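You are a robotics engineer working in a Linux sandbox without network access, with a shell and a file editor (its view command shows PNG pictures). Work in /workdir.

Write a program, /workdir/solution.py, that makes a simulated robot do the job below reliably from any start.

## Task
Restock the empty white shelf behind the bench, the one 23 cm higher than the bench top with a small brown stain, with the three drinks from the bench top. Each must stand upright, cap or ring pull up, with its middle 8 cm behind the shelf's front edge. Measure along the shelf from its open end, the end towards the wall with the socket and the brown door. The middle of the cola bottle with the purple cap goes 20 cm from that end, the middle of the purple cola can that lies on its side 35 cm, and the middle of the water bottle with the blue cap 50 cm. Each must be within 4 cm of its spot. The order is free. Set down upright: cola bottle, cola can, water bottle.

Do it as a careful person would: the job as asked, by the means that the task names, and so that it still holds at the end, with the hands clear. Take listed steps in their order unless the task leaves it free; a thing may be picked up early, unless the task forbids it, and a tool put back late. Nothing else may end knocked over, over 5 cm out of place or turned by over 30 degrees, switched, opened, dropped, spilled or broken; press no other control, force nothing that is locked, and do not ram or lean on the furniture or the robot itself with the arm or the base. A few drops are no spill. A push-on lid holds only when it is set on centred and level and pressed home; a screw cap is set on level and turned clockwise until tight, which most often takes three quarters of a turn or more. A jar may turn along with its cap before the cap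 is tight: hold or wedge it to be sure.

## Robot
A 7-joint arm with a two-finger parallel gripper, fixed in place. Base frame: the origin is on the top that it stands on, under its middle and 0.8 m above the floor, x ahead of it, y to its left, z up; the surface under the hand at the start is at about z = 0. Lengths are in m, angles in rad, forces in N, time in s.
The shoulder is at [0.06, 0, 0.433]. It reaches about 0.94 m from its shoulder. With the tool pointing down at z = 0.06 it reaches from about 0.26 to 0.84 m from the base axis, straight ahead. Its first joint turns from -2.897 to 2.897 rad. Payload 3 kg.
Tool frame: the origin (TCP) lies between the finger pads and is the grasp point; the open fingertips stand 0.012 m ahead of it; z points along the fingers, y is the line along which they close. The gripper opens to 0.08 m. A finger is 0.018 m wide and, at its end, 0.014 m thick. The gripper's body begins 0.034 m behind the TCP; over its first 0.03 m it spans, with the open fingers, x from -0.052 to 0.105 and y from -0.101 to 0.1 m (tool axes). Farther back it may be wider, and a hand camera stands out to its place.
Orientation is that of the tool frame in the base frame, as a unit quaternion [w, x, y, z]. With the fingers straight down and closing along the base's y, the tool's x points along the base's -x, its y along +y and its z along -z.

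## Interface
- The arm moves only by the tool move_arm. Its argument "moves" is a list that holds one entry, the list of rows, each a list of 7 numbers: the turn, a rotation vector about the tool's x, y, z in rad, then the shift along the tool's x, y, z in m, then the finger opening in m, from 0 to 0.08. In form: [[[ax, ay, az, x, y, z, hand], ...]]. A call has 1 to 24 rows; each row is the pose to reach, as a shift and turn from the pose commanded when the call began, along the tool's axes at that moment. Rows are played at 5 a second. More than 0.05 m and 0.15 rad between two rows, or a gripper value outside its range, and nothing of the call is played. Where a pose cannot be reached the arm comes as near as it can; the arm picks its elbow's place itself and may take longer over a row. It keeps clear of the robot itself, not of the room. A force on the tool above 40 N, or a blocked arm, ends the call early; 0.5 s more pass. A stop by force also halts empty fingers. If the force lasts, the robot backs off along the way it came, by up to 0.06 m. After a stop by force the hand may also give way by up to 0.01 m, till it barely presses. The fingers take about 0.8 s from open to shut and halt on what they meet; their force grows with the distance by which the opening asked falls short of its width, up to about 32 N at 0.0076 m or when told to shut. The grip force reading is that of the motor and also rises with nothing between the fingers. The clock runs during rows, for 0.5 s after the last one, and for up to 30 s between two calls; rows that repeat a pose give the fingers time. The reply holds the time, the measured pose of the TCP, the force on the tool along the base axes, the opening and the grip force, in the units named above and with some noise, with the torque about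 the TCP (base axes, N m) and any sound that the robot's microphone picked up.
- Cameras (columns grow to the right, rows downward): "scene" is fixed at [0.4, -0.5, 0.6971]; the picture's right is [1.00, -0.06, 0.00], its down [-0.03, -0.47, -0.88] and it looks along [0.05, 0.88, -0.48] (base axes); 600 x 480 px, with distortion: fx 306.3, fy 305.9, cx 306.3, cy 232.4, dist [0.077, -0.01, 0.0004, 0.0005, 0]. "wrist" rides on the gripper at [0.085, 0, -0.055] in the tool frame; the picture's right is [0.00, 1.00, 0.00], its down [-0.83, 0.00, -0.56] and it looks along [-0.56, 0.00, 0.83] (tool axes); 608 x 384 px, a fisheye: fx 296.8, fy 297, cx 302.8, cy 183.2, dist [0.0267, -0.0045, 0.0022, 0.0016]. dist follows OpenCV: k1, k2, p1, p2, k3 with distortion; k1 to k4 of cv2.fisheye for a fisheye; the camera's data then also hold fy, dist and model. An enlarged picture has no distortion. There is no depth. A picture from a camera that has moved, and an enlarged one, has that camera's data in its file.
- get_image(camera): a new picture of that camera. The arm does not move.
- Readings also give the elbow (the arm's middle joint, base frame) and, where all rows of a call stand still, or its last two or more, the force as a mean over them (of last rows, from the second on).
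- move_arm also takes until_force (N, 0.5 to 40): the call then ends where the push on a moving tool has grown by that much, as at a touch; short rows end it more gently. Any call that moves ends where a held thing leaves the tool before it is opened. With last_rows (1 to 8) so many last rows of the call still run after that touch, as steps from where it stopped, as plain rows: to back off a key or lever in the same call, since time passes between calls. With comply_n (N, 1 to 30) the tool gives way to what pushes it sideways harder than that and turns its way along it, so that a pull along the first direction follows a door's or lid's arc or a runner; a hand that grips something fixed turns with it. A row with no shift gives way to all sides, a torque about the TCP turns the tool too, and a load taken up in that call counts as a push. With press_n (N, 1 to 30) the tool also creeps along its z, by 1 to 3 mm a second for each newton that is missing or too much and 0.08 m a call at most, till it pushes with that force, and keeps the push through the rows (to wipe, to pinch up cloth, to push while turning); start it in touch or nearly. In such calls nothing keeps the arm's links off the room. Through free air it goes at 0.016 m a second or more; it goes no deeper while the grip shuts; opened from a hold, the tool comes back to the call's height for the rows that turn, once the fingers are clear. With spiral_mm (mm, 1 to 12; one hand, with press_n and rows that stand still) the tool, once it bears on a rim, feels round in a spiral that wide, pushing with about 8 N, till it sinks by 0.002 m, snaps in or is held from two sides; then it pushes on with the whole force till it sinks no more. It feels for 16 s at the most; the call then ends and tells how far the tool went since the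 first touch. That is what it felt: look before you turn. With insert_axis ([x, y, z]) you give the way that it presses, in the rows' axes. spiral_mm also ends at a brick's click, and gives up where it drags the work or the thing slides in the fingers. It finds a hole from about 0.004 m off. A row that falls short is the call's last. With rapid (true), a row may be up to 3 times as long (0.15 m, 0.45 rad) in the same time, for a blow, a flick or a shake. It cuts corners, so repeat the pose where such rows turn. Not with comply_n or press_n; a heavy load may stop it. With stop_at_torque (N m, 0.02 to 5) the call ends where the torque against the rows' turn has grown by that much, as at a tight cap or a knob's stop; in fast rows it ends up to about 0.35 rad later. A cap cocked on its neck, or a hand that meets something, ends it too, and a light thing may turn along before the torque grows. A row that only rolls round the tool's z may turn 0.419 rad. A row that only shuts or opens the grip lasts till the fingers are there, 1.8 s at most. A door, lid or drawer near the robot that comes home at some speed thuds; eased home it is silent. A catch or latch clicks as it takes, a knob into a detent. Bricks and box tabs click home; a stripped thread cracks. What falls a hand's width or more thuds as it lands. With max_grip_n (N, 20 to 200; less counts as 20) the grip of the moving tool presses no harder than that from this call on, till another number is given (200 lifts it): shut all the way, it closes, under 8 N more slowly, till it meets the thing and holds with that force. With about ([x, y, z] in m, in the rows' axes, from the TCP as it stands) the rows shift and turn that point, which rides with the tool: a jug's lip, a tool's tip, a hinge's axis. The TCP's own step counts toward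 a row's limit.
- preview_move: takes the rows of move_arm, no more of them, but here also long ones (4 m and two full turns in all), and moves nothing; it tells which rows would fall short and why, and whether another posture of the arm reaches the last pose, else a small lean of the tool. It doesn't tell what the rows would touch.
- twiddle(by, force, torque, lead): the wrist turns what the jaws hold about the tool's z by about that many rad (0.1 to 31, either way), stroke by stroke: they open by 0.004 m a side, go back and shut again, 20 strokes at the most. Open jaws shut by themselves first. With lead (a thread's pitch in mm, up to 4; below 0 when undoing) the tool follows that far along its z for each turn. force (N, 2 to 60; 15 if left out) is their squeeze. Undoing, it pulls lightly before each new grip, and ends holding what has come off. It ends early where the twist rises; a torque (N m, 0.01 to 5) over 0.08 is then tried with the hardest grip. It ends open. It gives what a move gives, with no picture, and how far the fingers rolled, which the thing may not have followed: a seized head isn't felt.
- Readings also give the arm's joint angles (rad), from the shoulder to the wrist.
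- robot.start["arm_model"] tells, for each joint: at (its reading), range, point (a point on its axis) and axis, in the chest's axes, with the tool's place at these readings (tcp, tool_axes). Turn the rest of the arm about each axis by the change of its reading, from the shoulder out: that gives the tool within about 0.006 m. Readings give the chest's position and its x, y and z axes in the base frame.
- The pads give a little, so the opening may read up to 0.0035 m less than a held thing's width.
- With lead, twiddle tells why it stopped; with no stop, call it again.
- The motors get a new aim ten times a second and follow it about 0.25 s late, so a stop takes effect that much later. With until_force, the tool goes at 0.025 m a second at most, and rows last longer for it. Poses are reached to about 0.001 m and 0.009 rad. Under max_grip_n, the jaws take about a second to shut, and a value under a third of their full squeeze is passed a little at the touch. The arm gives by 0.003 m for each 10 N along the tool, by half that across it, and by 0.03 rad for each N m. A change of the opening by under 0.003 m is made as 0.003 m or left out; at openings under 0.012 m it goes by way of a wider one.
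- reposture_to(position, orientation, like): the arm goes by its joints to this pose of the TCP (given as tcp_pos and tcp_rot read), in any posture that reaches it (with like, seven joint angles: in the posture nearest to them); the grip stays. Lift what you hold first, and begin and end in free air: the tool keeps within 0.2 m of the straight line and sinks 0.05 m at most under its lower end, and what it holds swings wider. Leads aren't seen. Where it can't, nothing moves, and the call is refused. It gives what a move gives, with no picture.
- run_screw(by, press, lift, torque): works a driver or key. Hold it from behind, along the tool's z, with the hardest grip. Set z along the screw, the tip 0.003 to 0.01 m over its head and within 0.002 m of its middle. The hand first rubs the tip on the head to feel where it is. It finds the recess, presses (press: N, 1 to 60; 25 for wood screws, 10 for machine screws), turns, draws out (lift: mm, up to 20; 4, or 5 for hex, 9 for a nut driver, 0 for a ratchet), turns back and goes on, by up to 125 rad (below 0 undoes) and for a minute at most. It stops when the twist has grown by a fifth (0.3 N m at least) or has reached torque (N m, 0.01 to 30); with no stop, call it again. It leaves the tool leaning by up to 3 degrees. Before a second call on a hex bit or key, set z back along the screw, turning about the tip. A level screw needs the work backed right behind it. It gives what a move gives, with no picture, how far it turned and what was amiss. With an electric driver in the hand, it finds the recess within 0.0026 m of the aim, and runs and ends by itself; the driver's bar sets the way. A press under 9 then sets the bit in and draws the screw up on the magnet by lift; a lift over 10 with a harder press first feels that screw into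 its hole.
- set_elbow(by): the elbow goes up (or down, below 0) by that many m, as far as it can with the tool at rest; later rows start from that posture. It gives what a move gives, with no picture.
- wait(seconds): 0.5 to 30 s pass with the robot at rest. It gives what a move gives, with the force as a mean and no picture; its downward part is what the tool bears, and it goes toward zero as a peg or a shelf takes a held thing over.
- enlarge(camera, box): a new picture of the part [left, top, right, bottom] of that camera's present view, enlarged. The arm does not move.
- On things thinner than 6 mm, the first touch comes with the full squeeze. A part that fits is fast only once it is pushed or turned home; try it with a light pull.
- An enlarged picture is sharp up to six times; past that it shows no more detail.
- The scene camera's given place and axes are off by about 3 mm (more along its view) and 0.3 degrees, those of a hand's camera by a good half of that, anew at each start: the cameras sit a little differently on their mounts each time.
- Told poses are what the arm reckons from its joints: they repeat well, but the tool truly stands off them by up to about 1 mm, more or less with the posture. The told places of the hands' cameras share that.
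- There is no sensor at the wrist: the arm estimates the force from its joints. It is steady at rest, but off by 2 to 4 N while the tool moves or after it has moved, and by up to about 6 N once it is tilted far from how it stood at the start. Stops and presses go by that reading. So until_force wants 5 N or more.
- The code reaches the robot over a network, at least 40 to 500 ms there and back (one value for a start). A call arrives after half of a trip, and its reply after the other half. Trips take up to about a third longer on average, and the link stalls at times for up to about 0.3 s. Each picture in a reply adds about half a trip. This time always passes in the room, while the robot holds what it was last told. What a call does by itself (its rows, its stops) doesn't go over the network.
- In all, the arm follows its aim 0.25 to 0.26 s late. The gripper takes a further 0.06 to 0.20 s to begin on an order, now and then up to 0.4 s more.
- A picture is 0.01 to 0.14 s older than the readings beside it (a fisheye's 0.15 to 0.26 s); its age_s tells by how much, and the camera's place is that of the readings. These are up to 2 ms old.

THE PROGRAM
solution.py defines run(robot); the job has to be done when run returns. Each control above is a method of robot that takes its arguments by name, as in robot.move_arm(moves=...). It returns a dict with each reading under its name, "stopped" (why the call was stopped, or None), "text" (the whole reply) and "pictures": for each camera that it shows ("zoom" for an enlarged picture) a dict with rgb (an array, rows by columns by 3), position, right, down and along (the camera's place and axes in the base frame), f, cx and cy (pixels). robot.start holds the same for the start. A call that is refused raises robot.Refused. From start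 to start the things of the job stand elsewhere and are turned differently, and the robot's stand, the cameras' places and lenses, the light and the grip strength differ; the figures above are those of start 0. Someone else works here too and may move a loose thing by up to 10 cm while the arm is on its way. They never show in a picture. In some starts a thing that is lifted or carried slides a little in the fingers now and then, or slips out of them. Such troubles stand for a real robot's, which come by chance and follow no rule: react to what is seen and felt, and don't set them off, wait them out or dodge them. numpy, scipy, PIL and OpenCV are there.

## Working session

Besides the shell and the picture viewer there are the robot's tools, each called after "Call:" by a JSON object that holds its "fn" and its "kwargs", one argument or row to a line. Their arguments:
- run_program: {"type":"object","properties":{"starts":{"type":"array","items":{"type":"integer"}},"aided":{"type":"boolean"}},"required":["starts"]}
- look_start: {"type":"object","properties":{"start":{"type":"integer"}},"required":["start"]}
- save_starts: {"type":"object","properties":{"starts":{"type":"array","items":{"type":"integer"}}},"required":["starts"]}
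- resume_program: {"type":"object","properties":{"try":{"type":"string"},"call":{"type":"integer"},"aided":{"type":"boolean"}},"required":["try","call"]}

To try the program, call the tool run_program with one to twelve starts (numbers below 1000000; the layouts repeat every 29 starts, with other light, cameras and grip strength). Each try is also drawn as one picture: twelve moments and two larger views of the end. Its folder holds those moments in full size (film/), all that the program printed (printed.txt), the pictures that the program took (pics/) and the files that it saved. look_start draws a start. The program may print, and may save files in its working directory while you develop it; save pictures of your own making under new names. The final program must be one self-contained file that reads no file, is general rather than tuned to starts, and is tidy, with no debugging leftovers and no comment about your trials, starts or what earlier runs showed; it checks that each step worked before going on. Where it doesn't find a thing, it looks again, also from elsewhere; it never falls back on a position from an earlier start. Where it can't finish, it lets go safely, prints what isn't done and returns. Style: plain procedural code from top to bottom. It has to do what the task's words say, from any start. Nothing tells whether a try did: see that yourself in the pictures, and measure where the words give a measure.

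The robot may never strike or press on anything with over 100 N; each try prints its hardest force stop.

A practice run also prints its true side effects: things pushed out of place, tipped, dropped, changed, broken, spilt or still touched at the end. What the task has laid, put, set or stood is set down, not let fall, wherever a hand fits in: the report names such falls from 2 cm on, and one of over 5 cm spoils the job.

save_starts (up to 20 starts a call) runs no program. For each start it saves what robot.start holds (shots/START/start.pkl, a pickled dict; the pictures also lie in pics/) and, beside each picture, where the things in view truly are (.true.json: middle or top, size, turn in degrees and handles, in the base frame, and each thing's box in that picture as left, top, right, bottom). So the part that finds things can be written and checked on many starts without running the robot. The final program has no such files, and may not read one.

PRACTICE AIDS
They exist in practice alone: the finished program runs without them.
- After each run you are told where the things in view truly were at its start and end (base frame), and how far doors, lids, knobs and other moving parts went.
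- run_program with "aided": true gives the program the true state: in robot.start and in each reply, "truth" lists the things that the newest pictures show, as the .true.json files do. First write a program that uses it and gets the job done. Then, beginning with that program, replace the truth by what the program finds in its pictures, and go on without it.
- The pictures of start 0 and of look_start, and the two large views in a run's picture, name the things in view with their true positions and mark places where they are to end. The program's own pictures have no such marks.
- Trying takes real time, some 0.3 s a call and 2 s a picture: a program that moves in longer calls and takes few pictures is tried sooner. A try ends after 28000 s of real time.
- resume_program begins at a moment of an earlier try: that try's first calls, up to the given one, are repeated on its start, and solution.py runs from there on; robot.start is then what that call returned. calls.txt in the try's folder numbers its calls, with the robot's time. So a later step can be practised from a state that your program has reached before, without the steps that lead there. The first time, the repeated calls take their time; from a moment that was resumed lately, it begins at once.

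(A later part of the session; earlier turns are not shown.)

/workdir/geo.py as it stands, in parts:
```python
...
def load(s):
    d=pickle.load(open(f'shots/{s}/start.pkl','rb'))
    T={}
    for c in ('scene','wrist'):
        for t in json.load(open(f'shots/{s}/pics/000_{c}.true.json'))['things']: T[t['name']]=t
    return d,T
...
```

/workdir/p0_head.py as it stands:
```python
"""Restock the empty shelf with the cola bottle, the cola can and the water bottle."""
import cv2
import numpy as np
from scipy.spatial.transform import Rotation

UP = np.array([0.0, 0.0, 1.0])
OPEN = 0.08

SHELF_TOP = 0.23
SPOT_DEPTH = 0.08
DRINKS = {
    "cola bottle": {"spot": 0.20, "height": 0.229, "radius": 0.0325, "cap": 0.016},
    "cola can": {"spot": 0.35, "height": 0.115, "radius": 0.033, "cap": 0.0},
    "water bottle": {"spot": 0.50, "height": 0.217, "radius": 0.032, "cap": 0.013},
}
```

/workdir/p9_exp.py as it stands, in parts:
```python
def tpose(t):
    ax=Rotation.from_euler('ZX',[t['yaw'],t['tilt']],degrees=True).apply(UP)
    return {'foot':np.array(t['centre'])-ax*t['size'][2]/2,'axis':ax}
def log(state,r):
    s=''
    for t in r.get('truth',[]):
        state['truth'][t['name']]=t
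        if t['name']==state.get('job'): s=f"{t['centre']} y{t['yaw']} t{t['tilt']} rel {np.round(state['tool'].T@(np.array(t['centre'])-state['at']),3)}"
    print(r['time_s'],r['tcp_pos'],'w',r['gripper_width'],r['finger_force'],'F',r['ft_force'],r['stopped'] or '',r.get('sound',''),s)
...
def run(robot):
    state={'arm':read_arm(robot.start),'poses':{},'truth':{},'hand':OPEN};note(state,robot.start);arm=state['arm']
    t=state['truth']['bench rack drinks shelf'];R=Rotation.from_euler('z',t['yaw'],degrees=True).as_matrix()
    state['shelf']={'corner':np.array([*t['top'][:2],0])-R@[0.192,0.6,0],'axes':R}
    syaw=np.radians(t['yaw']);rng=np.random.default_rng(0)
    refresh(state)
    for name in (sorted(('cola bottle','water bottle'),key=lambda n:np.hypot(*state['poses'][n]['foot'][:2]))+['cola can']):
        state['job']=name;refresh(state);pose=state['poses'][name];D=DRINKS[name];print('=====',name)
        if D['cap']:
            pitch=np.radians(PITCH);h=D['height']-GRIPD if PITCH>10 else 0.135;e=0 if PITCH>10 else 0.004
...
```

View /workdir/pics/a.png

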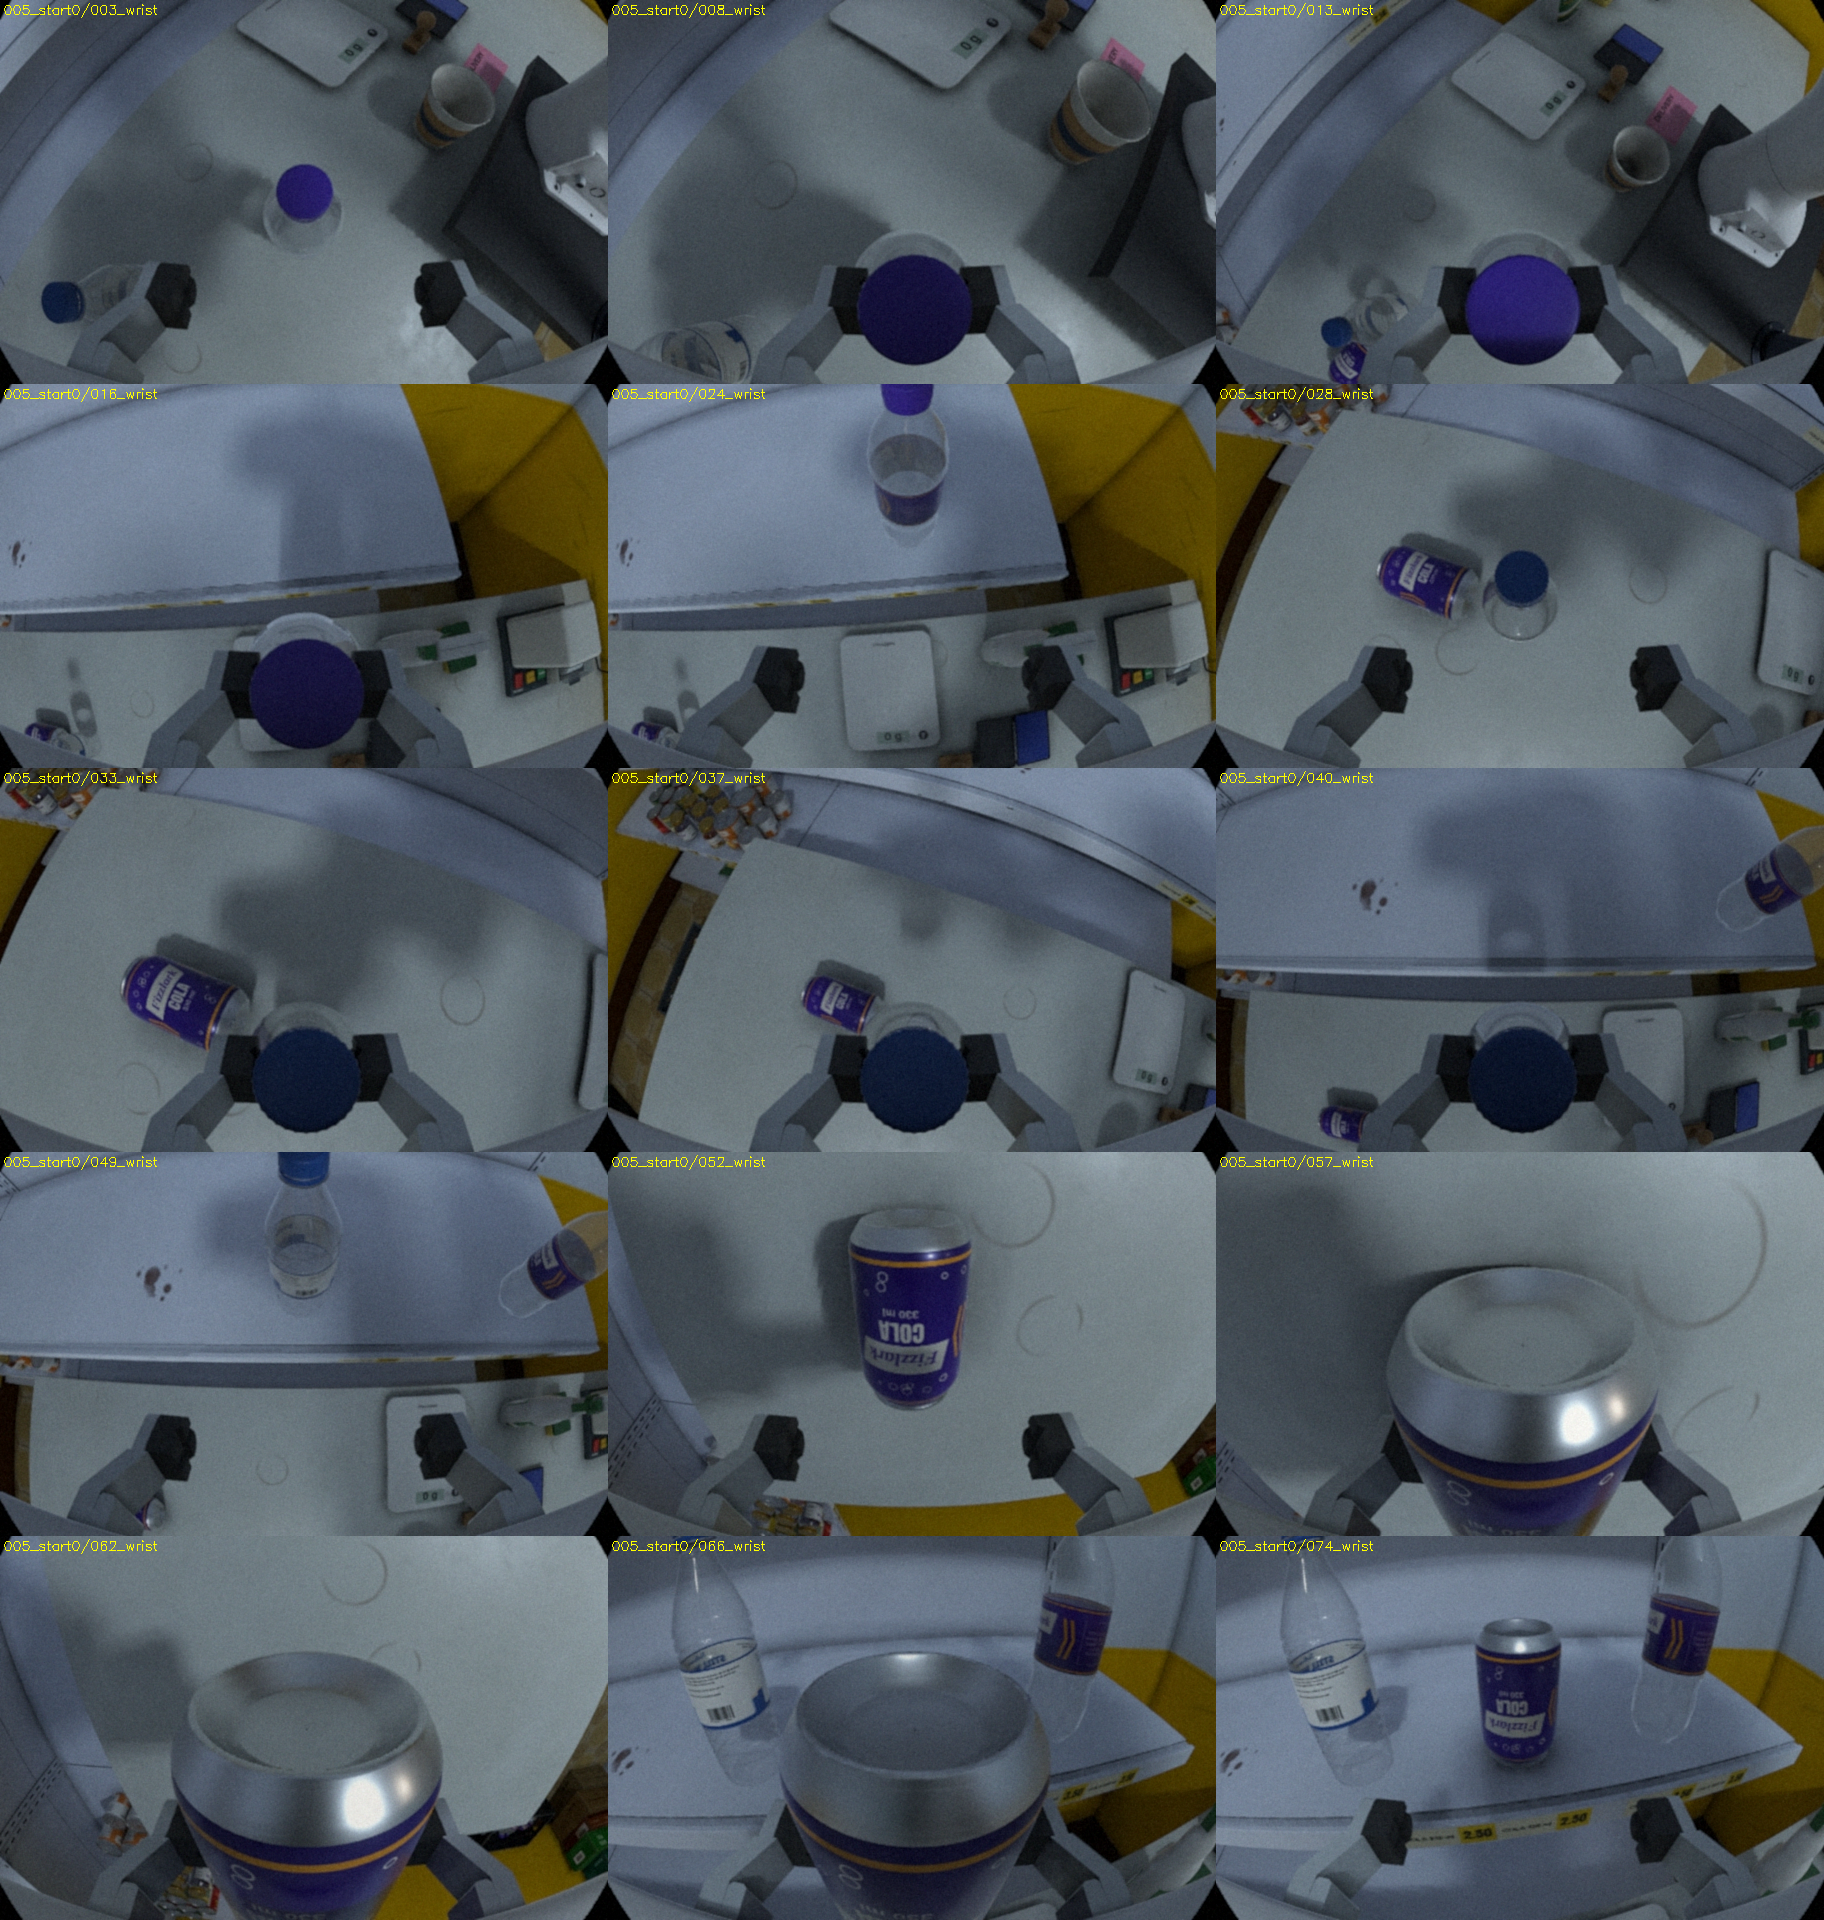

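```bash
cd /workdir; sed -i "s/\[t\['yaw'\],t\['tilt'\]\]/[t['yaw'],-t['tilt']]/" p9_exp.py t2.py; cat >> p9_exp.py <<'E'
import builtins
def print(*a):
    with open('log.txt','a') as f: builtins.print(*a,file=f)
E
sed -i "s/^    state={'arm':read_arm/    open('log.txt','w').close();state={'arm':read_arm/" p9_exp.py
cat p0_head.py p1_arm.py p2_move.py p9_exp.py > solution.py
cat > ev.py <<'E'
import sys,re,glob,numpy as np
for d in sys.argv[1:]:
    print('##',d);prev=None;mx=0
    for l in open(d+'/log.txt'):
        l=l.strip()
        if l.startswith('====='): prev=None;job=l[6:]
        if re.match('MOVED|LOST|NO PATH|DBG refused',l): print('  ',job,l[:250])
        if l.startswith('quality') and min(map(float,l.split()[1:3]))<0.015: print('  ',job,l)
        if l.startswith('DBG dev') and float(l.split()[2])>0.2: print('  ',job,l)
        m=re.search(r' w ([\d.]+) ([\d.]+).* t(\d+) rel \[(.*)\]',l)
        if m:
            rel=np.array(m[4].split(),float);held=float(m[2])>5
            if held and prev is not None and np.abs(rel-prev).max()>0.0025: print('  ',job,'slide',np.round(rel-prev,3),re.sub(r'(the commanded pose.*got)','',l)[:260])
            elif 'stopped' in l and 'as much as was asked' not in l: print('  ',job,l[:300])
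            prev=rel if held else None
E
```

```text
(no output)
```

Call:
{"fn": "run_program", "kwargs": {
  "starts": [1,2,3,4,5,6,7,8,9,10,11,12],
  "aided": true
}}

```text
start 1: the program ran to its end; ended at 89 s after 66 calls; force stops 0; side effects: none; picture: runs/006_start1/film.png
truly, at the start (base frame, m): cola bottle middle [0.56, 0.229, 0.113], turned 99.0 degrees; bench rack drinks shelf top [0.812, 0.28, 0.23], turned 0.0 degrees; cola can middle [0.355, 0.507, 0.033], turned 0.0 degrees; water bottle middle [0.52, 0.589, 0.107], turned 104.0 degrees; bottle cap middle [0.56, 0.229, 0.221], turned 99.0 degrees
truly, at the end (base frame, m): cola bottle middle [0.699, -0.122, 0.343], turned 84.0 degrees; cola can middle [0.7, 0.03, 0.288], turned -96.0 degrees; water bottle middle [0.7, 0.182, 0.337], turned 84.0 degrees; ring pull middle [0.699, 0.03, 0.344], turned to -0.0 degrees (shut 0.0, open 100.0); lid middle [0.7, 0.182, 0.44], turned 84.0 degrees; bottle cap middle [0.699, -0.122, 0.451], turned 84.0 degrees; spray bottle trigger middle [0.535, -0.253, 0.225], turned to -0.0 degrees (shut 0.0, open 20.0); kitchen scale middle [0.48, -0.06, 0.009], turned -90.0 degrees; kitchen scale tare button middle [0.394, -0.115, 0.019], slid to -0.0 (shut 0.0, open 0.002); spray bottle middle [0.535, -0.29, 0.135], turned -90.0 degrees; tasting cup middle [0.22, -0.03, 0.056], turned 0.0 degrees; rubber stamp middle [0.33, -0.17, 0.039], turned -90.0 degrees
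truly, parts that move: spray bottle trigger turns from 0 (shut) to 20 (open) degrees: -0 at the start, -0 to -0 on the way, -0 at the end; kitchen scale tare button slides from 0 (shut) to 2 (open) mm: -0 at the start, -0 to -0 on the way, -0 at the end; left bench drawer slides from 0 (shut) to 380 (open) mm: 0 at the start, 0 to 0 on the way, 0 at the end; ring pull turns from 0 (shut) to 100 (open) degrees: -0 at the start, -0 to -0 on the way, -0 at the end

start 2: the program ran to its end; ended at 83 s after 64 calls; force stops 0; side effects: none; picture: runs/006_start2/film.png
truly, at the start (base frame, m): cola bottle middle [0.2, 0.391, 0.113], turned -24.0 degrees; bench rack drinks shelf top [0.812, 0.43, 0.23], turned 0.0 degrees; cola can middle [0.355, 0.657, 0.033], turned 0.0 degrees; water bottle middle [0.537, 0.584, 0.107], turned 40.0 degrees; spray bottle trigger middle [0.535, -0.103, 0.225], turned to -0.0 degrees (shut 0.0, open 20.0); bottle cap middle [0.2, 0.391, 0.221], turned -24.0 degrees
truly, at the end (base frame, m): cola bottle middle [0.698, 0.031, 0.343], turned -19.0 degrees; bench rack drinks shelf top [0.812, 0.43, 0.23], turned 0.0 degrees; cola can middle [0.708, 0.18, 0.288], turned -91.0 degrees; water bottle middle [0.699, 0.33, 0.337], turned 20.0 degrees; ring pull middle [0.708, 0.18, 0.344], turned to -0.0 degrees (shut 0.0, open 100.0); lid middle [0.699, 0.33, 0.44], turned 20.0 degrees; bottle cap middle [0.698, 0.031, 0.451], turned -19.0 degrees; spray bottle trigger middle [0.535, -0.103, 0.225], turned to -0.0 degrees (shut 0.0, open 20.0); kitchen scale middle [0.48, 0.09, 0.009], turned -90.0 degrees; kitchen scale tare button middle [0.394, 0.035, 0.019], slid to -0.0 (shut 0.0, open 0.002);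 spray bottle middle [0.535, -0.14, 0.135], turned -90.0 degrees; tasting cup middle [0.22, 0.12, 0.056], turned 0.0 degrees; rubber stamp middle [0.33, -0.02, 0.039], turned -90.0 degrees
truly, parts that move: spray bottle trigger turns from 0 (shut) to 20 (open) degrees: -0 at the start, -0 to -0 on the way, -0 at the end; kitchen scale tare button slides from 0 (shut) to 2 (open) mm: -0 at the start, -0 to -0 on the way, -0 at the end; ring pull turns from 0 (shut) to 100 (open) degrees: -0 at the start, -0 to -0 on the way, -0 at the end

start 3: the program ran to its end; ended at 81 s after 64 calls; force stops 0; side effects: none; picture: runs/006_start3/film.png
truly, at the start (base frame, m): cola bottle middle [0.18, 0.328, 0.113], turned 63.0 degrees; bench rack drinks shelf top [0.812, 0.38, 0.23], turned 0.0 degrees; cola can middle [0.355, 0.607, 0.033], turned 0.0 degrees; water bottle middle [0.564, 0.402, 0.107], turned 178.0 degrees; bottle cap middle [0.18, 0.328, 0.221], turned 62.0 degrees
truly, at the end (base frame, m): cola bottle middle [0.701, -0.021, 0.343], turned 87.0 degrees; bench rack drinks shelf top [0.812, 0.38, 0.23], turned 0.0 degrees; cola can middle [0.699, 0.13, 0.288], turned -92.0 degrees; water bottle middle [0.699, 0.279, 0.337], turned 178.0 degrees; ring pull middle [0.698, 0.13, 0.344], turned to -0.0 degrees (shut 0.0, open 100.0); lid middle [0.699, 0.279, 0.44], turned 178.0 degrees; bottle cap middle [0.701, -0.021, 0.451], turned 87.0 degrees; spray bottle trigger middle [0.535, -0.153, 0.225], turned to -0.0 degrees (shut 0.0, open 20.0); kitchen scale middle [0.48, 0.04, 0.009], turned -90.0 degrees; kitchen scale tare button middle [0.394, -0.015, 0.019], slid to -0.0 (shut 0.0, open 0.002); spray bottle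 middle [0.535, -0.19, 0.135], turned -90.0 degrees; tasting cup middle [0.22, 0.07, 0.056], turned 0.0 degrees; rubber stamp middle [0.33, -0.07, 0.039], turned -90.0 degrees
truly, parts that move: kitchen scale tare button slides from 0 (shut) to 2 (open) mm: -0 at the start, -0 to -0 on the way, -0 at the end; spray bottle trigger turns from 0 (shut) to 20 (open) degrees: -0 at the start, -0 to -0 on the way, -0 at the end; ring pull turns from 0 (shut) to 100 (open) degrees: -0 at the start, -0 to -0 on the way, -0 at the end

start 4: the program ran to its end; ended at 88 s after 64 calls; force stops 0; side effects: none; picture: runs/006_start4/film.png
truly, at the start (base frame, m): cola bottle middle [0.424, 0.082, 0.113], turned 102.0 degrees; bench rack drinks shelf top [0.808, -0.341, 0.23], turned -45.0 degrees; cola can middle [0.645, 0.143, 0.033], turned -45.0 degrees; water bottle middle [0.767, 0.031, 0.107], turned 179.0 degrees; bottle cap middle [0.424, 0.082, 0.221], turned 102.0 degrees
truly, at the end (base frame, m): cola bottle middle [0.446, -0.541, 0.343], turned 142.0 degrees; bench rack drinks shelf top [0.808, -0.341, 0.23], turned -45.0 degrees; cola can middle [0.553, -0.44, 0.288], turned -136.0 degrees; water bottle middle [0.655, -0.331, 0.337], turned 154.0 degrees; ring pull middle [0.552, -0.44, 0.344], turned to -0.0 degrees (shut 0.0, open 100.0); lid middle [0.655, -0.331, 0.44], turned 154.0 degrees; bottle cap middle [0.446, -0.541, 0.451], turned 142.0 degrees; spray bottle trigger middle [0.235, -0.522, 0.225], turned to -0.0 degrees (shut 0.0, open 20.0); kitchen scale middle [0.332, -0.346, 0.009], turned -135.0 degrees; kitchen scale tare button middle [0.233, -0.325, 0.019], slid to -0.0 (shut 0.0, open 0.002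); spray bottle middle [0.209, -0.548, 0.135], turned -135.0 degrees; tasting cup middle [0.176, -0.145, 0.059], turned -45.0 degrees; rubber stamp middle [0.148, -0.318, 0.039], turned -135.0 degrees
truly, parts that move: spray bottle trigger turns from 0 (shut) to 20 (open) degrees: -0 at the start, -0 to -0 on the way, -0 at the end; ring pull turns from 0 (shut) to 100 (open) degrees: -0 at the start, -0 to -0 on the way, -0 at the end; kitchen scale tare button slides from 0 (shut) to 2 (open) mm: -0 at the start, -0 to -0 on the way, -0 at the end

start 5: the program ran to its end; ended at 106 s after 64 calls; force stops 0; side effects: none; picture: runs/006_start5/film.png
truly, at the start (base frame, m): cola bottle middle [0.358, 0.188, 0.113], turned -89.0 degrees; bench rack drinks shelf top [0.878, -0.27, 0.23], turned -45.0 degrees; cola can middle [0.716, 0.214, 0.033], turned -45.0 degrees; water bottle middle [0.728, 0.032, 0.107], turned -44.0 degrees; spray bottle trigger middle [0.305, -0.451, 0.225], turned to -0.0 degrees (shut 0.0, open 20.0)
truly, at the end (base frame, m): cola bottle middle [0.518, -0.472, 0.343], turned -69.0 degrees; bench rack drinks shelf top [0.878, -0.27, 0.23], turned -45.0 degrees; cola can middle [0.622, -0.369, 0.288], turned -126.0 degrees; water bottle middle [0.699, -0.281, 0.337], turned -54.0 degrees; ring pull middle [0.621, -0.368, 0.344], turned to -0.0 degrees (shut 0.0, open 100.0); lid middle [0.699, -0.281, 0.44], turned -54.0 degrees; bottle cap middle [0.518, -0.472, 0.451], turned -69.0 degrees; spray bottle trigger middle [0.305, -0.451, 0.225], turned to -0.0 degrees (shut 0.0, open 20.0); kitchen scale middle [0.403, -0.276, 0.009], turned -135.0 degrees; kitchen scale tare button middle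 [0.303, -0.254, 0.019], slid to -0.0 (shut 0.0, open 0.002); spray bottle middle [0.279, -0.477, 0.135], turned -135.0 degrees; rubber stamp middle [0.219, -0.247, 0.039], turned -135.0 degrees; tasting cup middle [0.24, -0.071, 0.056], turned -45.0 degrees
truly, parts that move: spray bottle trigger turns from 0 (shut) to 20 (open) degrees: -0 at the start, -0 to -0 on the way, -0 at the end; ring pull turns from 0 (shut) to 100 (open) degrees: -0 at the start, -0 to -0 on the way, -0 at the end; kitchen scale tare button slides from 0 (shut) to 2 (open) mm: -0 at the start, -0 to -0 on the way, -0 at the end

start 6: the program ran to its end; ended at 106 s after 66 calls; force stops 0; side effects: none; picture: runs/006_start6/film.png
truly, at the start (base frame, m): cola bottle middle [0.179, 0.413, 0.113], turned 154.0 degrees; bench rack drinks shelf top [0.812, 0.33, 0.23], turned 0.0 degrees; cola can middle [0.355, 0.557, 0.033], turned 0.0 degrees; water bottle middle [0.574, 0.543, 0.107], turned -141.0 degrees; bottle cap middle [0.179, 0.413, 0.221], turned 154.0 degrees
truly, at the end (base frame, m): cola bottle middle [0.699, -0.073, 0.343], turned 144.0 degrees; cola can middle [0.701, 0.079, 0.288], turned -91.0 degrees; water bottle middle [0.699, 0.229, 0.337], turned -146.0 degrees; ring pull middle [0.7, 0.079, 0.344], turned to -0.0 degrees (shut 0.0, open 100.0); lid middle [0.699, 0.229, 0.44], turned -146.0 degrees; bottle cap middle [0.699, -0.073, 0.451], turned 144.0 degrees; spray bottle trigger middle [0.535, -0.203, 0.225], turned to -0.0 degrees (shut 0.0, open 20.0); kitchen scale middle [0.48, -0.01, 0.009], turned -90.0 degrees; kitchen scale tare button middle [0.394, -0.065, 0.019], slid to -0.0 (shut 0.0, open 0.002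); spray bottle middle [0.535, -0.24, 0.135], turned -90.0 degrees; tasting cup middle [0.22, 0.02, 0.056], turned 0.0 degrees; rubber stamp middle [0.33, -0.12, 0.039], turned -90.0 degrees
truly, parts that move: spray bottle trigger turns from 0 (shut) to 20 (open) degrees: -0 at the start, -0 to -0 on the way, -0 at the end; ring pull turns from 0 (shut) to 100 (open) degrees: -0 at the start, -0 to -0 on the way, -0 at the end; kitchen scale tare button slides from 0 (shut) to 2 (open) mm: -0 at the start, -0 to -0 on the way, -0 at the end

start 7: the program ran to its end; ended at 92 s after 65 calls; force stops 0; side effects: none; picture: runs/006_start7/film.png
truly, at the start (base frame, m): cola bottle middle [0.179, 0.253, 0.113], turned -179.0 degrees; bench rack drinks shelf top [0.812, 0.43, 0.23], turned 0.0 degrees; cola can middle [0.355, 0.657, 0.033], turned 0.0 degrees; water bottle middle [0.46, 0.743, 0.107], turned 21.0 degrees; bottle cap middle [0.179, 0.253, 0.221], turned -179.0 degrees
truly, at the end (base frame, m): cola bottle middle [0.701, 0.033, 0.343], turned -104.0 degrees; bench rack drinks shelf top [0.812, 0.43, 0.23], turned 0.0 degrees; cola can middle [0.706, 0.181, 0.288], turned -86.0 degrees; water bottle middle [0.698, 0.327, 0.337], turned -19.0 degrees; ring pull middle [0.705, 0.181, 0.344], turned to -0.0 degrees (shut 0.0, open 100.0); lid middle [0.698, 0.327, 0.44], turned -19.0 degrees; bottle cap middle [0.701, 0.033, 0.451], turned -104.0 degrees; spray bottle trigger middle [0.535, -0.103, 0.225], turned to -0.0 degrees (shut 0.0, open 20.0); kitchen scale middle [0.48, 0.09, 0.009], turned -90.0 degrees; kitchen scale tare button middle [0.394, 0.035, 0.019], slid to -0.0 (shut 0.0, open 0.002);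 spray bottle middle [0.535, -0.14, 0.135], turned -90.0 degrees; rubber stamp middle [0.33, -0.02, 0.039], turned -90.0 degrees; tasting cup middle [0.22, 0.12, 0.056], turned 0.0 degrees
truly, parts that move: kitchen scale tare button slides from 0 (shut) to 2 (open) mm: -0 at the start, -0 to -0 on the way, -0 at the end; ink pad lid turns from 0 (shut) to 180 (open) degrees: 180 at the start, 180 to 180 on the way, 180 at the end; spray bottle trigger turns from 0 (shut) to 20 (open) degrees: -0 at the start, -0 to -0 on the way, -0 at the end; ring pull turns from 0 (shut) to 100 (open) degrees: -0 at the start, -0 to -0 on the way, -0 at the end

start 8: the program ran to its end; ended at 91 s after 65 calls; force stops 0; side effects: none; picture: runs/006_start8/film.png
truly, at the start (base frame, m): cola bottle middle [0.39, -0.069, 0.113], turned -70.0 degrees; bench rack drinks shelf top [0.808, -0.341, 0.23], turned -45.0 degrees; cola can middle [0.645, 0.143, 0.033], turned -45.0 degrees; water bottle middle [0.742, 0.11, 0.107], turned -28.0 degrees; bottle cap middle [0.39, -0.069, 0.221], turned -70.0 degrees
truly, at the end (base frame, m): cola bottle middle [0.451, -0.546, 0.343], turned 10.0 degrees; bench rack drinks shelf top [0.808, -0.341, 0.23], turned -45.0 degrees; cola can middle [0.559, -0.446, 0.288], turned -135.0 degrees; water bottle middle [0.658, -0.331, 0.337], turned -63.0 degrees; ring pull middle [0.559, -0.445, 0.344], turned to -0.0 degrees (shut 0.0, open 100.0); lid middle [0.658, -0.331, 0.44], turned -63.0 degrees; bottle cap middle [0.451, -0.546, 0.451], turned 10.0 degrees; spray bottle trigger middle [0.235, -0.522, 0.225], turned to -0.0 degrees (shut 0.0, open 20.0); kitchen scale middle [0.332, -0.346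, 0.009], turned -135.0 degrees; kitchen scale tare button middle [0.233, -0.325, 0.019], slid to -0.0 (shut 0.0, open 0.002); spray bottle middle [0.209, -0.548, 0.135], turned -135.0 degrees; tasting cup middle [0.176, -0.145, 0.059], turned -45.0 degrees; rubber stamp middle [0.148, -0.318, 0.039], turned -135.0 degrees
truly, parts that move: kitchen scale tare button slides from 0 (shut) to 2 (open) mm: -0 at the start, -0 to -0 on the way, -0 at the end; spray bottle trigger turns from 0 (shut) to 20 (open) degrees: -0 at the start, -0 to -0 on the way, -0 at the end; ring pull turns from 0 (shut) to 100 (open) degrees: -0 at the start, -0 to -0 on the way, -0 at the end

start 9: the program ran to its end; ended at 92 s after 64 calls; force stops 0; side effects: none; picture: runs/006_start9/film.png
truly, at the start (base frame, m): cola bottle middle [0.415, 0.259, 0.113], turned 102.0 degrees; bench rack drinks shelf top [0.812, 0.43, 0.23], turned 0.0 degrees; cola can middle [0.355, 0.657, 0.033], turned 0.0 degrees; water bottle middle [0.443, 0.534, 0.107], turned -79.0 degrees; bottle cap middle [0.415, 0.259, 0.221], turned 102.0 degrees; lid middle [0.443, 0.534, 0.21], turned -79.0 degrees; spray bottle trigger middle [0.535, -0.103, 0.225], turned to -0.0 degrees (shut 0.0, open 20.0)
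truly, at the end (base frame, m): cola bottle middle [0.698, 0.029, 0.343], turned 147.0 degrees; bench rack drinks shelf top [0.812, 0.43, 0.23], turned 0.0 degrees; cola can middle [0.707, 0.179, 0.288], turned -91.0 degrees; water bottle middle [0.698, 0.332, 0.337], turned -95.0 degrees; ring pull middle [0.706, 0.179, 0.344], turned to -0.0 degrees (shut 0.0, open 100.0); lid middle [0.698, 0.332, 0.44], turned -95.0 degrees; bottle cap middle [0.698, 0.029, 0.451], turned 147.0 degrees; spray bottle trigger middle [0.535, -0.103, 0.225], turned to -0.0 degrees (shut 0.0, open 20.0); kitchen scale middle [0.48, 0.09, 0.009], turned -90.0 degrees; kitchen scale tare button middle [0.394, 0.035, 0.019], slid to -0.0 (shut 0.0, open 0.002); spray bottle middle [0.535, -0.14, 0.135], turned -90.0 degrees; tasting cup middle [0.22, 0.12, 0.056], turned 0.0 degrees; rubber stamp middle [0.33, -0.02, 0.039], turned -90.0 degrees
truly, parts that move: spray bottle trigger turns from 0 (shut) to 20 (open) degrees: -0 at the start, -0 to -0 on the way, -0 at the end; kitchen scale tare button slides from 0 (shut) to 2 (open) mm: -0 at the start, -0 to -0 on the way, -0 at the end; ink pad lid turns from 0 (shut) to 180 (open) degrees: 180 at the start, 180 to 180 on the way, 180 at the end; ring pull turns from 0 (shut) to 100 (open) degrees: -0 at the start, -0 to -0 on the way, -0 at the end

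start 10: the program ran to its end; ended at 82 s after 64 calls; force stops 0; side effects: none; picture: runs/006_start10/film.png
truly, at the start (base frame, m): cola bottle middle [0.258, 0.326, 0.113], turned -24.0 degrees; bench rack drinks shelf top [0.812, 0.38, 0.23], turned 0.0 degrees; cola can middle [0.355, 0.607, 0.033], turned 0.0 degrees; water bottle middle [0.521, 0.526, 0.107], turned 64.0 degrees; spray bottle trigger middle [0.535, -0.153, 0.225], turned to -0.0 degrees (shut 0.0, open 20.0); spray bottle middle [0.535, -0.19, 0.135], turned -90.0 degrees
truly, at the end (base frame, m): cola bottle middle [0.7, -0.021, 0.343], turned 1.0 degrees; bench rack drinks shelf top [0.812, 0.38, 0.23], turned 0.0 degrees; cola can middle [0.701, 0.131, 0.288], turned -91.0 degrees; water bottle middle [0.7, 0.28, 0.337], turned 44.0 degrees; ring pull middle [0.7, 0.131, 0.344], turned to -0.0 degrees (shut 0.0, open 100.0); lid middle [0.7, 0.28, 0.44], turned 44.0 degrees; bottle cap middle [0.7, -0.021, 0.451], turned 1.0 degrees; spray bottle trigger middle [0.535, -0.153, 0.225], turned to -0.0 degrees (shut 0.0, open 20.0); kitchen scale middle [0.48, 0.04, 0.009], turned -90.0 degrees; kitchen scale tare button middle [0.394, -0.015, 0.019], slid to -0.0 (shut 0.0, open 0.002); spray bottle middle [0.535, -0.19, 0.135], turned -90.0 degrees; tasting cup middle [0.22, 0.07, 0.056], turned 0.0 degrees; rubber stamp middle [0.33, -0.07, 0.039], turned -90.0 degrees
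truly, parts that move: spray bottle trigger turns from 0 (shut) to 20 (open) degrees: -0 at the start, -0 to -0 on the way, -0 at the end; kitchen scale tare button slides from 0 (shut) to 2 (open) mm: -0 at the start, -0 to -0 on the way, -0 at the end; ring pull turns from 0 (shut) to 100 (open) degrees: -0 at the start, -0 to -0 on the way, -0 at the end

start 11: the program ran to its end; ended at 94 s after 64 calls; force stops 0; side effects: none; picture: runs/006_start11/film.png
truly, at the start (base frame, m): cola bottle middle [0.453, 0.151, 0.113], turned -129.0 degrees; bench rack drinks shelf top [0.812, 0.33, 0.23], turned 0.0 degrees; cola can middle [0.355, 0.557, 0.033], turned 0.0 degrees; water bottle middle [0.491, 0.339, 0.107], turned -144.0 degrees; bottle cap middle [0.453, 0.151, 0.221], turned -129.0 degrees; spray bottle trigger middle [0.535, -0.203, 0.225], turned to -0.0 degrees (shut 0.0, open 20.0); lid middle [0.491, 0.339, 0.21], turned -144.0 degrees
truly, at the end (base frame, m): cola bottle middle [0.7, -0.073, 0.343], turned -80.0 degrees; bench rack drinks shelf top [0.812, 0.33, 0.23], turned 0.0 degrees; cola can middle [0.709, 0.08, 0.288], turned -91.0 degrees; water bottle middle [0.7, 0.232, 0.337], turned -149.0 degrees; ring pull middle [0.708, 0.08, 0.344], turned to -0.0 degrees (shut 0.0, open 100.0); lid middle [0.7, 0.232, 0.44], turned -149.0 degrees; bottle cap middle [0.7, -0.073, 0.451], turned -80.0 degrees; spray bottle trigger middle [0.535, -0.203, 0.225], turned to -0.0 degrees (shut 0.0, open 20.0); kitchen scale middle [0.48, -0.01, 0.009], turned -90.0 degrees; kitchen scale tare button middle [0.394, -0.065, 0.019], slid to -0.0 (shut 0.0, open 0.002); spray bottle middle [0.535, -0.24, 0.135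], turned -90.0 degrees; tasting cup middle [0.22, 0.02, 0.056], turned 0.0 degrees; rubber stamp middle [0.33, -0.12, 0.039], turned -90.0 degrees
truly, parts that move: spray bottle trigger turns from 0 (shut) to 20 (open) degrees: -0 at the start, -0 to -0 on the way, -0 at the end; kitchen scale tare button slides from 0 (shut) to 2 (open) mm: -0 at the start, -0 to -0 on the way, -0 at the end; ink pad lid turns from 0 (shut) to 180 (open) degrees: 180 at the start, 180 to 180 on the way, 180 at the end; ring pull turns from 0 (shut) to 100 (open) degrees: -0 at the start, -0 to -0 on the way, -0 at the end

start 12: the program ran to its end; ended at 84 s after 64 calls; force stops 0; side effects: none; picture: runs/006_start12/film.png
truly, at the start (base frame, m): cola bottle middle [0.388, 0.166, 0.113], turned -161.0 degrees; bench rack drinks shelf top [0.812, 0.33, 0.23], turned 0.0 degrees; cola can middle [0.355, 0.557, 0.033], turned 0.0 degrees; water bottle middle [0.511, 0.269, 0.107], turned -134.0 degrees; bottle cap middle [0.388, 0.166, 0.221], turned -161.0 degrees; lid middle [0.511, 0.269, 0.21], turned -134.0 degrees
truly, at the end (base frame, m): cola bottle middle [0.699, -0.07, 0.343], turned -111.0 degrees; bench rack drinks shelf top [0.812, 0.33, 0.23], turned 0.0 degrees; cola can middle [0.706, 0.078, 0.288], turned -91.0 degrees; water bottle middle [0.699, 0.23, 0.337], turned -124.0 degrees; ring pull middle [0.705, 0.078, 0.344], turned to -0.0 degrees (shut 0.0, open 100.0); lid middle [0.699, 0.23, 0.44], turned -124.0 degrees; bottle cap middle [0.699, -0.07, 0.451], turned -111.0 degrees; spray bottle trigger middle [0.535, -0.203, 0.225], turned to -0.0 degrees (shut 0.0, open 20.0); kitchen scale middle [0.48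, -0.01, 0.009], turned -90.0 degrees; spray bottle middle [0.535, -0.24, 0.135], turned -90.0 degrees; tasting cup middle [0.22, 0.02, 0.056], turned 0.0 degrees
truly, parts that move: kitchen scale tare button slides from 0 (shut) to 2 (open) mm: -0 at the start, -0 to -0 on the way, -0 at the end; spray bottle trigger turns from 0 (shut) to 20 (open) degrees: -0 at the start, -0 to -0 on the way, -0 at the end; ink pad lid turns from 0 (shut) to 180 (open) degrees: 180 at the start, 180 to 180 on the way, 180 at the end; ring pull turns from 0 (shut) to 100 (open) degrees: -0 at the start, -0 to -0 on the way, -0 at the end
```

```bash
cd /workdir; ls; ls runs; python3 ev.py runs/006_start*
```

```text
ev.py
geo.py
lib0.py
mk.py
mont.py
p0_head.py
p1_arm.py
p2_move.py
p9_exp.py
pics
runs
shots
solution.py
start0
t1.py
t2.py
tab.py
002_start1
004_start0
005_start0
006_start1
006_start10
006_start11
006_start12
006_start2
006_start3
006_start4
006_start5
006_start6
006_start7
006_start8
006_start9
## runs/006_start1
   cola can quality 0.04299999999999206 0.013405178309300214 [ 0.24  1.18  0.81  1.82 -1.27  0.78 -2.94] [-0.11  0.36  0.26  2.32 -2.71  1.17 -0.28]
## runs/006_start10
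## runs/006_start11
   cola can slide [-0.001  0.     0.005] 72.1 [0.3353, 0.5641, 0.2166] w 0.065 34.9 F [-2.4, 0.1, -3.2]   [0.336, 0.557, 0.208] y0.0 t87 rel [-0.007  0.001  0.009]
   cola can slide [-0.006 -0.001  0.001] 80.2 [0.5397, 0.1587, 0.2985] w 0.065 35.4 F [-0.5, 4.1, -1.1]   [0.548, 0.153, 0.285] y-92.0 t18 rel [-0.013 -0.     0.011]
## runs/006_start12
   water bottle DBG dev 0.21 [ 1.21  0.04 -0.49  2.56 -1.69  0.63 -0.74]
   cola can slide [0.    0.    0.004] 64.4 [0.3337, 0.5646, 0.217] w 0.065 39.9 F [0.4, -0.6, -4.4]   [0.334, 0.558, 0.209] y0.0 t88 rel [-0.007  0.     0.008]
## runs/006_start2
   cola can slide [0.    0.    0.005] 64.4 [0.3354, 0.6644, 0.2167] w 0.065 31.2 F [-0.7, -1.0, -5.9]   [0.335, 0.657, 0.207] y0.0 t87 rel [-0.007 -0.     0.01 ]
   cola can slide [-0.003 -0.001  0.   ] 74.6 [0.696, 0.1808, 0.3253] w 0.065 32.1 F [2.6, 2.4, -5.2]   [0.706, 0.18, 0.314] y-91.0 t2 rel [-0.011 -0.001  0.01 ]
## runs/006_start3
## runs/006_start4
   cola can slide [-0.003  0.001  0.002] 75.3 [0.5177, -0.2518, 0.2907] w 0.0649 29.6 F [-0.5, 0.9, -1.8]   [0.513, -0.257, 0.28] y-139.0 t34 rel [-0.012 -0.     0.005]
   cola can slide [-0.006  0.001  0.   ] 77.1 [0.4583, -0.3046, 0.3251] w 0.0649 30.1 F [-0.4, -0.4, -2.0]   [0.46, -0.309, 0.307] y-136.0 t1 rel [-0.018  0.001  0.005]
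## runs/006_start5
   cola can quality 0.04299999999999582 0.009514782096748525 [-0.19  1.25  0.65  1.38 -0.91  0.82 -3.17] [ 0.14  0.5  -0.66  2.19 -2.75  0.97  0.09]
## runs/006_start6
## runs/006_start7
   cola can slide [0.    0.    0.004] 70.7 [0.3349, 0.6641, 0.2172] w 0.0651 31.1 F [-0.3, -0.7, -2.4]   [0.334, 0.657, 0.209] y0.0 t87 rel [-0.007 -0.001  0.008]
## runs/006_start8
   cola can slide [ 0.    -0.     0.005] 72.3 [0.6362, 0.1619, 0.2161] w 0.0652 22.6 F [-0.4, 0.1, -2.3]   [0.631, 0.157, 0.207] y-45.0 t87 rel [-0.007 -0.     0.009]
   cola can slide [-0.008  0.     0.002] 79.2 [0.5157, -0.2598, 0.2984] w 0.0652 22.9 F [-0.9, -0.5, -4.9]   [0.513, -0.271, 0.284] y-139.0 t34 rel [-0.015 -0.001  0.011]
## runs/006_start9
   cola can slide [-0.005 -0.     0.005] 77.6 [0.5218, 0.3607, 0.2653] w 0.065 33.1 F [3.2, -0.5, -3.0]   [0.523, 0.352, 0.254] y-81.0 t47 rel [-0.011 -0.     0.009]
   cola can slide [-0.004  0.001  0.   ] 80.9 [0.5385, 0.2084, 0.3246] w 0.065 33.0 F [3.5, -2.1, -2.3]   [0.547, 0.207, 0.31] y-91.0 t3 rel [-0.015 -0.     0.009]
```

```bash
cd /workdir; sed -n '/===== water/,/===== cola can/p' runs/006_start5/log.txt | cut -c1-230; grep -h "^joints" runs/006_start*/log.txt | python3 -c "
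import sys,re,numpy as np
for l in sys.stdin:
    a,b=[np.array(x.split(),float) for x in re.findall(r'\[(.*?)\]',l)]
    if np.abs(a-b).max()>0.25: print(a,b)
"; grep -h "DBG dev" runs/006_start*/log.txt | awk '{print $3}' | sort -n | tail -8 | tr '\n' ' '
```

```text
===== water bottle
quality 0.045 0.03603989749725158 [ 0.49  0.65 -0.44  1.92 -1.51  0.39 -0.84] [ 0.01  0.28 -0.41  1.9  -0.98  0.34 -1.78]
38.6 [0.6849, 0.029, 0.2956] w 0.0797 0.0 F [-2.4, 0.2, 0.9]   [0.728, 0.032, 0.107] y-44.0 t0 rel [-0.124 -0.033  0.145]
DBG dev 0.06 [ 0.53  0.34 -0.44  2.14 -1.42  0.49 -1.03]
39.9 [0.6864, 0.0658, 0.2785] w 0.0797 0.1 F [-2.6, 0.7, 2.3]   [0.728, 0.032, 0.107] y-44.0 t0 rel [-0.097 -0.     0.151]
DBG dev 0.02 [ 0.58  0.39 -0.43  2.11 -1.42  0.51 -0.97]
42.5 [0.6935, 0.0617, 0.2423] w 0.0797 0.0 F [-2.3, 2.2, 0.3]   [0.728, 0.032, 0.107] y-44.0 t0 rel [-0.074 -0.     0.122]
44.1 [0.7278, 0.0324, 0.2038] w 0.0797 0.1 F [-3.4, 0.0, 0.3]   [0.728, 0.032, 0.107] y-44.0 t0 rel [-0.074  0.     0.063]
joints [ 0.476  0.648 -0.419  1.922 -1.518  0.401 -0.841] [ 0.49  0.65 -0.44  1.92 -1.51  0.39 -0.84]
46.0 [0.7276, 0.0326, 0.2038] w 0.031 31.6 F [-3.2, 0.1, 0.1]   [0.728, 0.032, 0.107] y-44.0 t0 rel [-0.074  0.001  0.063]
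47.9 [0.7243, 0.0357, 0.2228] w 0.031 30.7 F [-3.7, 0.9, 0.1]   [0.724, 0.035, 0.126] y-44.0 t0 rel [-0.074  0.001  0.063]
50.4 [0.7137, 0.0467, 0.384] w 0.031 31.0 F [-2.2, 2.4, -0.2]   [0.714, 0.045, 0.287] y-44.0 t1 rel [-0.074  0.001  0.063]
51.7 [0.7138, 0.0469, 0.3838] w 0.031 30.9 F [-2.3, 2.7, -0.3]   [0.714, 0.046, 0.287] y-44.0 t0 rel [-0.074  0.     0.063]
54.0 [0.6252, -0.1393, 0.4633] w 0.031 30.5 F [-3.3, 1.0, 0.7]   [0.625, -0.14, 0.366] y-54.0 t0 rel [-0.074  0.     0.063]
DBG dev 0.01 [ 0.3  -0.13 -0.47  2.3  -1.27  0.59 -1.47]
57.3 [0.7292, -0.2611, 0.4617] w 0.031 30.9 F [-1.8, 2.3, 1.5]   [0.729, -0.262, 0.365] y-54.0 t0 rel [-0.074  0.001  0.063]
joints [ 0.117  0.288 -0.531  1.899 -0.895  0.33  -1.845] [ 0.01  0.28 -0.41  1.9  -0.98  0.34 -1.78]
61.8 [0.7276, -0.2611, 0.4336] w 0.031 30.7 F [-4.3, 1.7, 3.0] stopped in row 18: the force on the tool changed by as much as was asked; the commanded pose now lies on the row's line, as far along as the tool got  [0.728, -0.262, 
63.8 [0.7276, -0.2611, 0.4334] w 0.0799 0.1 F [-4.2, 1.6, 2.3]   [0.715, -0.272, 0.338] y-53.0 t4 rel [-0.073  0.017  0.062]
65.5 [0.7031, -0.2313, 0.4657] w 0.0799 0.0 F [-3.4, 1.4, 0.8]   [0.695, -0.283, 0.337] y-54.0 t2 rel [-0.076  0.04   0.109]
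67.4 [0.6249, -0.1395, 0.4631] w 0.0799 0.1 F [-2.9, 1.8, 0.8]   [0.699, -0.279, 0.337] y-54.0 t1 rel [0.002 0.032 0.2  ]
===== cola can
0.11 0.11 0.13 0.13 0.16 0.17 0.17 0.21 
```

```bash
cd /workdir; cat > t3.py <<'E'
import re,glob,numpy as np
from geo import load
for s in range(1,13):
    d,T=load(s);out=[]
    txt=open(f'runs/006_start{s}/log.txt').read()
    for part in txt.split('===== ')[1:]:
        n=part.split('\n')[0]
        L=[(float(m[0]),float(m[1]),np.array(eval(m[2])),int(m[3]),np.array(m[4].split(),float)) for m in re.findall(r' w ([\d.]+) ([\d.]+) F.*(\[[-\d., ]+\]) y\S+ t(\d+) rel \[(.*)\]',part)]
        H=[l for l in L if l[1]>5];rel=np.array([h[4] for h in H])
        out.append(f"{n[:6]} mv {np.linalg.norm(H[0][2]-T[n]['centre']):.3f} F{H[0][1]:.0f} slide {np.abs(rel-rel[0]).max():.3f} t{H[-1][3]} rls {np.linalg.norm(L[-1][2]-H[-1][2]):.3f}")
    print(s,' | '.join(out))
E
python3 t3.py; sed -n '/===== cola can/,$p' runs/006_start8/log.txt | grep -v DBG| cut -c1-170 | tail -14
```

```text
1 cola b mv 0.000 F37 slide 0.001 t0 rls 0.001 | water  mv 0.000 F38 slide 0.001 t0 rls 0.001 | cola c mv 0.000 F38 slide 0.001 t0 rls 0.000
2 cola b mv 0.001 F32 slide 0.002 t0 rls 0.001 | water  mv 0.000 F32 slide 0.001 t0 rls 0.000 | cola c mv 0.000 F32 slide 0.005 t2 rls 0.002
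3 cola b mv 0.000 F24 slide 0.001 t0 rls 0.001 | water  mv 0.001 F24 slide 0.001 t0 rls 0.000 | cola c mv 0.001 F24 slide 0.002 t0 rls 0.000
4 cola b mv 0.000 F30 slide 0.003 t1 rls 0.001 | water  mv 0.000 F30 slide 0.001 t1 rls 0.001 | cola c mv 0.002 F30 slide 0.012 t1 rls 0.001
5 cola b mv 0.000 F31 slide 0.001 t1 rls 0.001 | water  mv 0.000 F32 slide 0.001 t0 rls 0.034 | cola c mv 0.001 F31 slide 0.001 t0 rls 0.000
6 cola b mv 0.000 F40 slide 0.001 t1 rls 0.001 | water  mv 0.000 F40 slide 0.001 t0 rls 0.001 | cola c mv 0.001 F40 slide 0.001 t1 rls 0.000
7 cola b mv 0.000 F31 slide 0.001 t1 rls 0.001 | water  mv 0.001 F31 slide 0.001 t1 rls 0.002 | cola c mv 0.000 F30 slide 0.004 t2 rls 0.002
8 cola b mv 0.000 F23 slide 0.003 t1 rls 0.001 | water  mv 0.000 F22 slide 0.001 t0 rls 0.001 | cola c mv 0.000 F23 slide 0.010 t2 rls 0.002
9 cola b mv 0.000 F33 slide 0.001 t0 rls 0.001 | water  mv 0.000 F33 slide 0.001 t1 rls 0.001 | cola c mv 0.001 F33 slide 0.008 t3 rls 0.003
10 cola b mv 0.000 F36 slide 0.001 t0 rls 0.001 | water  mv 0.000 F36 slide 0.001 t0 rls 0.000 | cola c mv 0.001 F36 slide 0.002 t0 rls 0.001
11 cola b mv 0.000 F35 slide 0.001 t1 rls 0.001 | water  mv 0.000 F35 slide 0.001 t0 rls 0.001 | cola c mv 0.000 F35 slide 0.007 t2 rls 0.002
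12 cola b mv 0.000 F40 slide 0.001 t0 rls 0.000 | water  mv 0.000 F40 slide 0.001 t0 rls 0.001 | cola c mv 0.000 F40 slide 0.004 t2 rls 0.003
68.9 [0.6502, 0.1479, 0.0369] w 0.0652 23.2 F [-0.1, 2.2, 0.6]   [0.645, 0.143, 0.033] y-45.0 t90 rel [-0.007 -0.     0.004]
70.3 [0.6468, 0.1519, 0.057] w 0.0652 22.4 F [0.8, -0.1, -3.5]   [0.642, 0.147, 0.053] y-45.0 t90 rel [-0.007  0.     0.004]
72.3 [0.6362, 0.1619, 0.2161] w 0.0652 22.6 F [-0.4, 0.1, -2.3]   [0.631, 0.157, 0.207] y-45.0 t87 rel [-0.007 -0.     0.009]
73.5 [0.6361, 0.1621, 0.2165] w 0.065 22.4 F [-0.5, 0.1, -2.3]   [0.631, 0.157, 0.207] y-45.0 t87 rel [-0.007  0.     0.009]
75.5 [0.6287, -0.003, 0.2228] w 0.065 22.6 F [0.4, 2.6, -4.3]   [0.623, -0.01, 0.215] y-72.0 t88 rel [-0.008 -0.001  0.009]
77.3 [0.5751, -0.156, 0.2488] w 0.065 23.1 F [-0.9, 1.1, -2.6]   [0.571, -0.164, 0.241] y-111.0 t65 rel [-0.007 -0.001  0.009]
79.2 [0.5157, -0.2598, 0.2984] w 0.0652 22.9 F [-0.9, -0.5, -4.9]   [0.513, -0.271, 0.284] y-139.0 t34 rel [-0.015 -0.001  0.011]
81.0 [0.4576, -0.3041, 0.3255] w 0.065 22.9 F [-2.1, -0.6, -4.5]   [0.466, -0.313, 0.309] y-136.0 t3 rel [-0.017 -0.002  0.012]
83.5 [0.5502, -0.4353, 0.3248] w 0.065 23.3 F [-2.4, -0.5, -6.7]   [0.558, -0.444, 0.308] y-135.0 t3 rel [-0.017 -0.001  0.012]
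joints [ 0.155  0.515 -0.808  2.231 -2.709  0.942  0.119] [ 0.13  0.53 -0.78  2.23 -2.7   0.96  0.12]
86.5 [0.5501, -0.4351, 0.3052] w 0.065 22.9 F [-1.6, 0.4, -6.1] stopped in row 12: the force on the tool changed by as much as was asked; the commanded pose now lies on t
88.0 [0.5501, -0.4351, 0.3052] w 0.0799 0.0 F [-1.9, 0.2, -3.1]   [0.559, -0.446, 0.288] y-135.0 t0 rel [-0.017 -0.001  0.014]
89.4 [0.5215, -0.3937, 0.3053] w 0.0799 0.0 F [-1.6, -0.6, -0.2]   [0.559, -0.446, 0.288] y-135.0 t0 rel [-0.017 -0.001  0.064]
91.0 [0.4585, -0.304, 0.3245] w 0.0799 0.0 F [-2.9, 0.6, 0.2]   [0.559, -0.446, 0.288] y-135.0 t0 rel [-0.036 -0.002  0.174]
```

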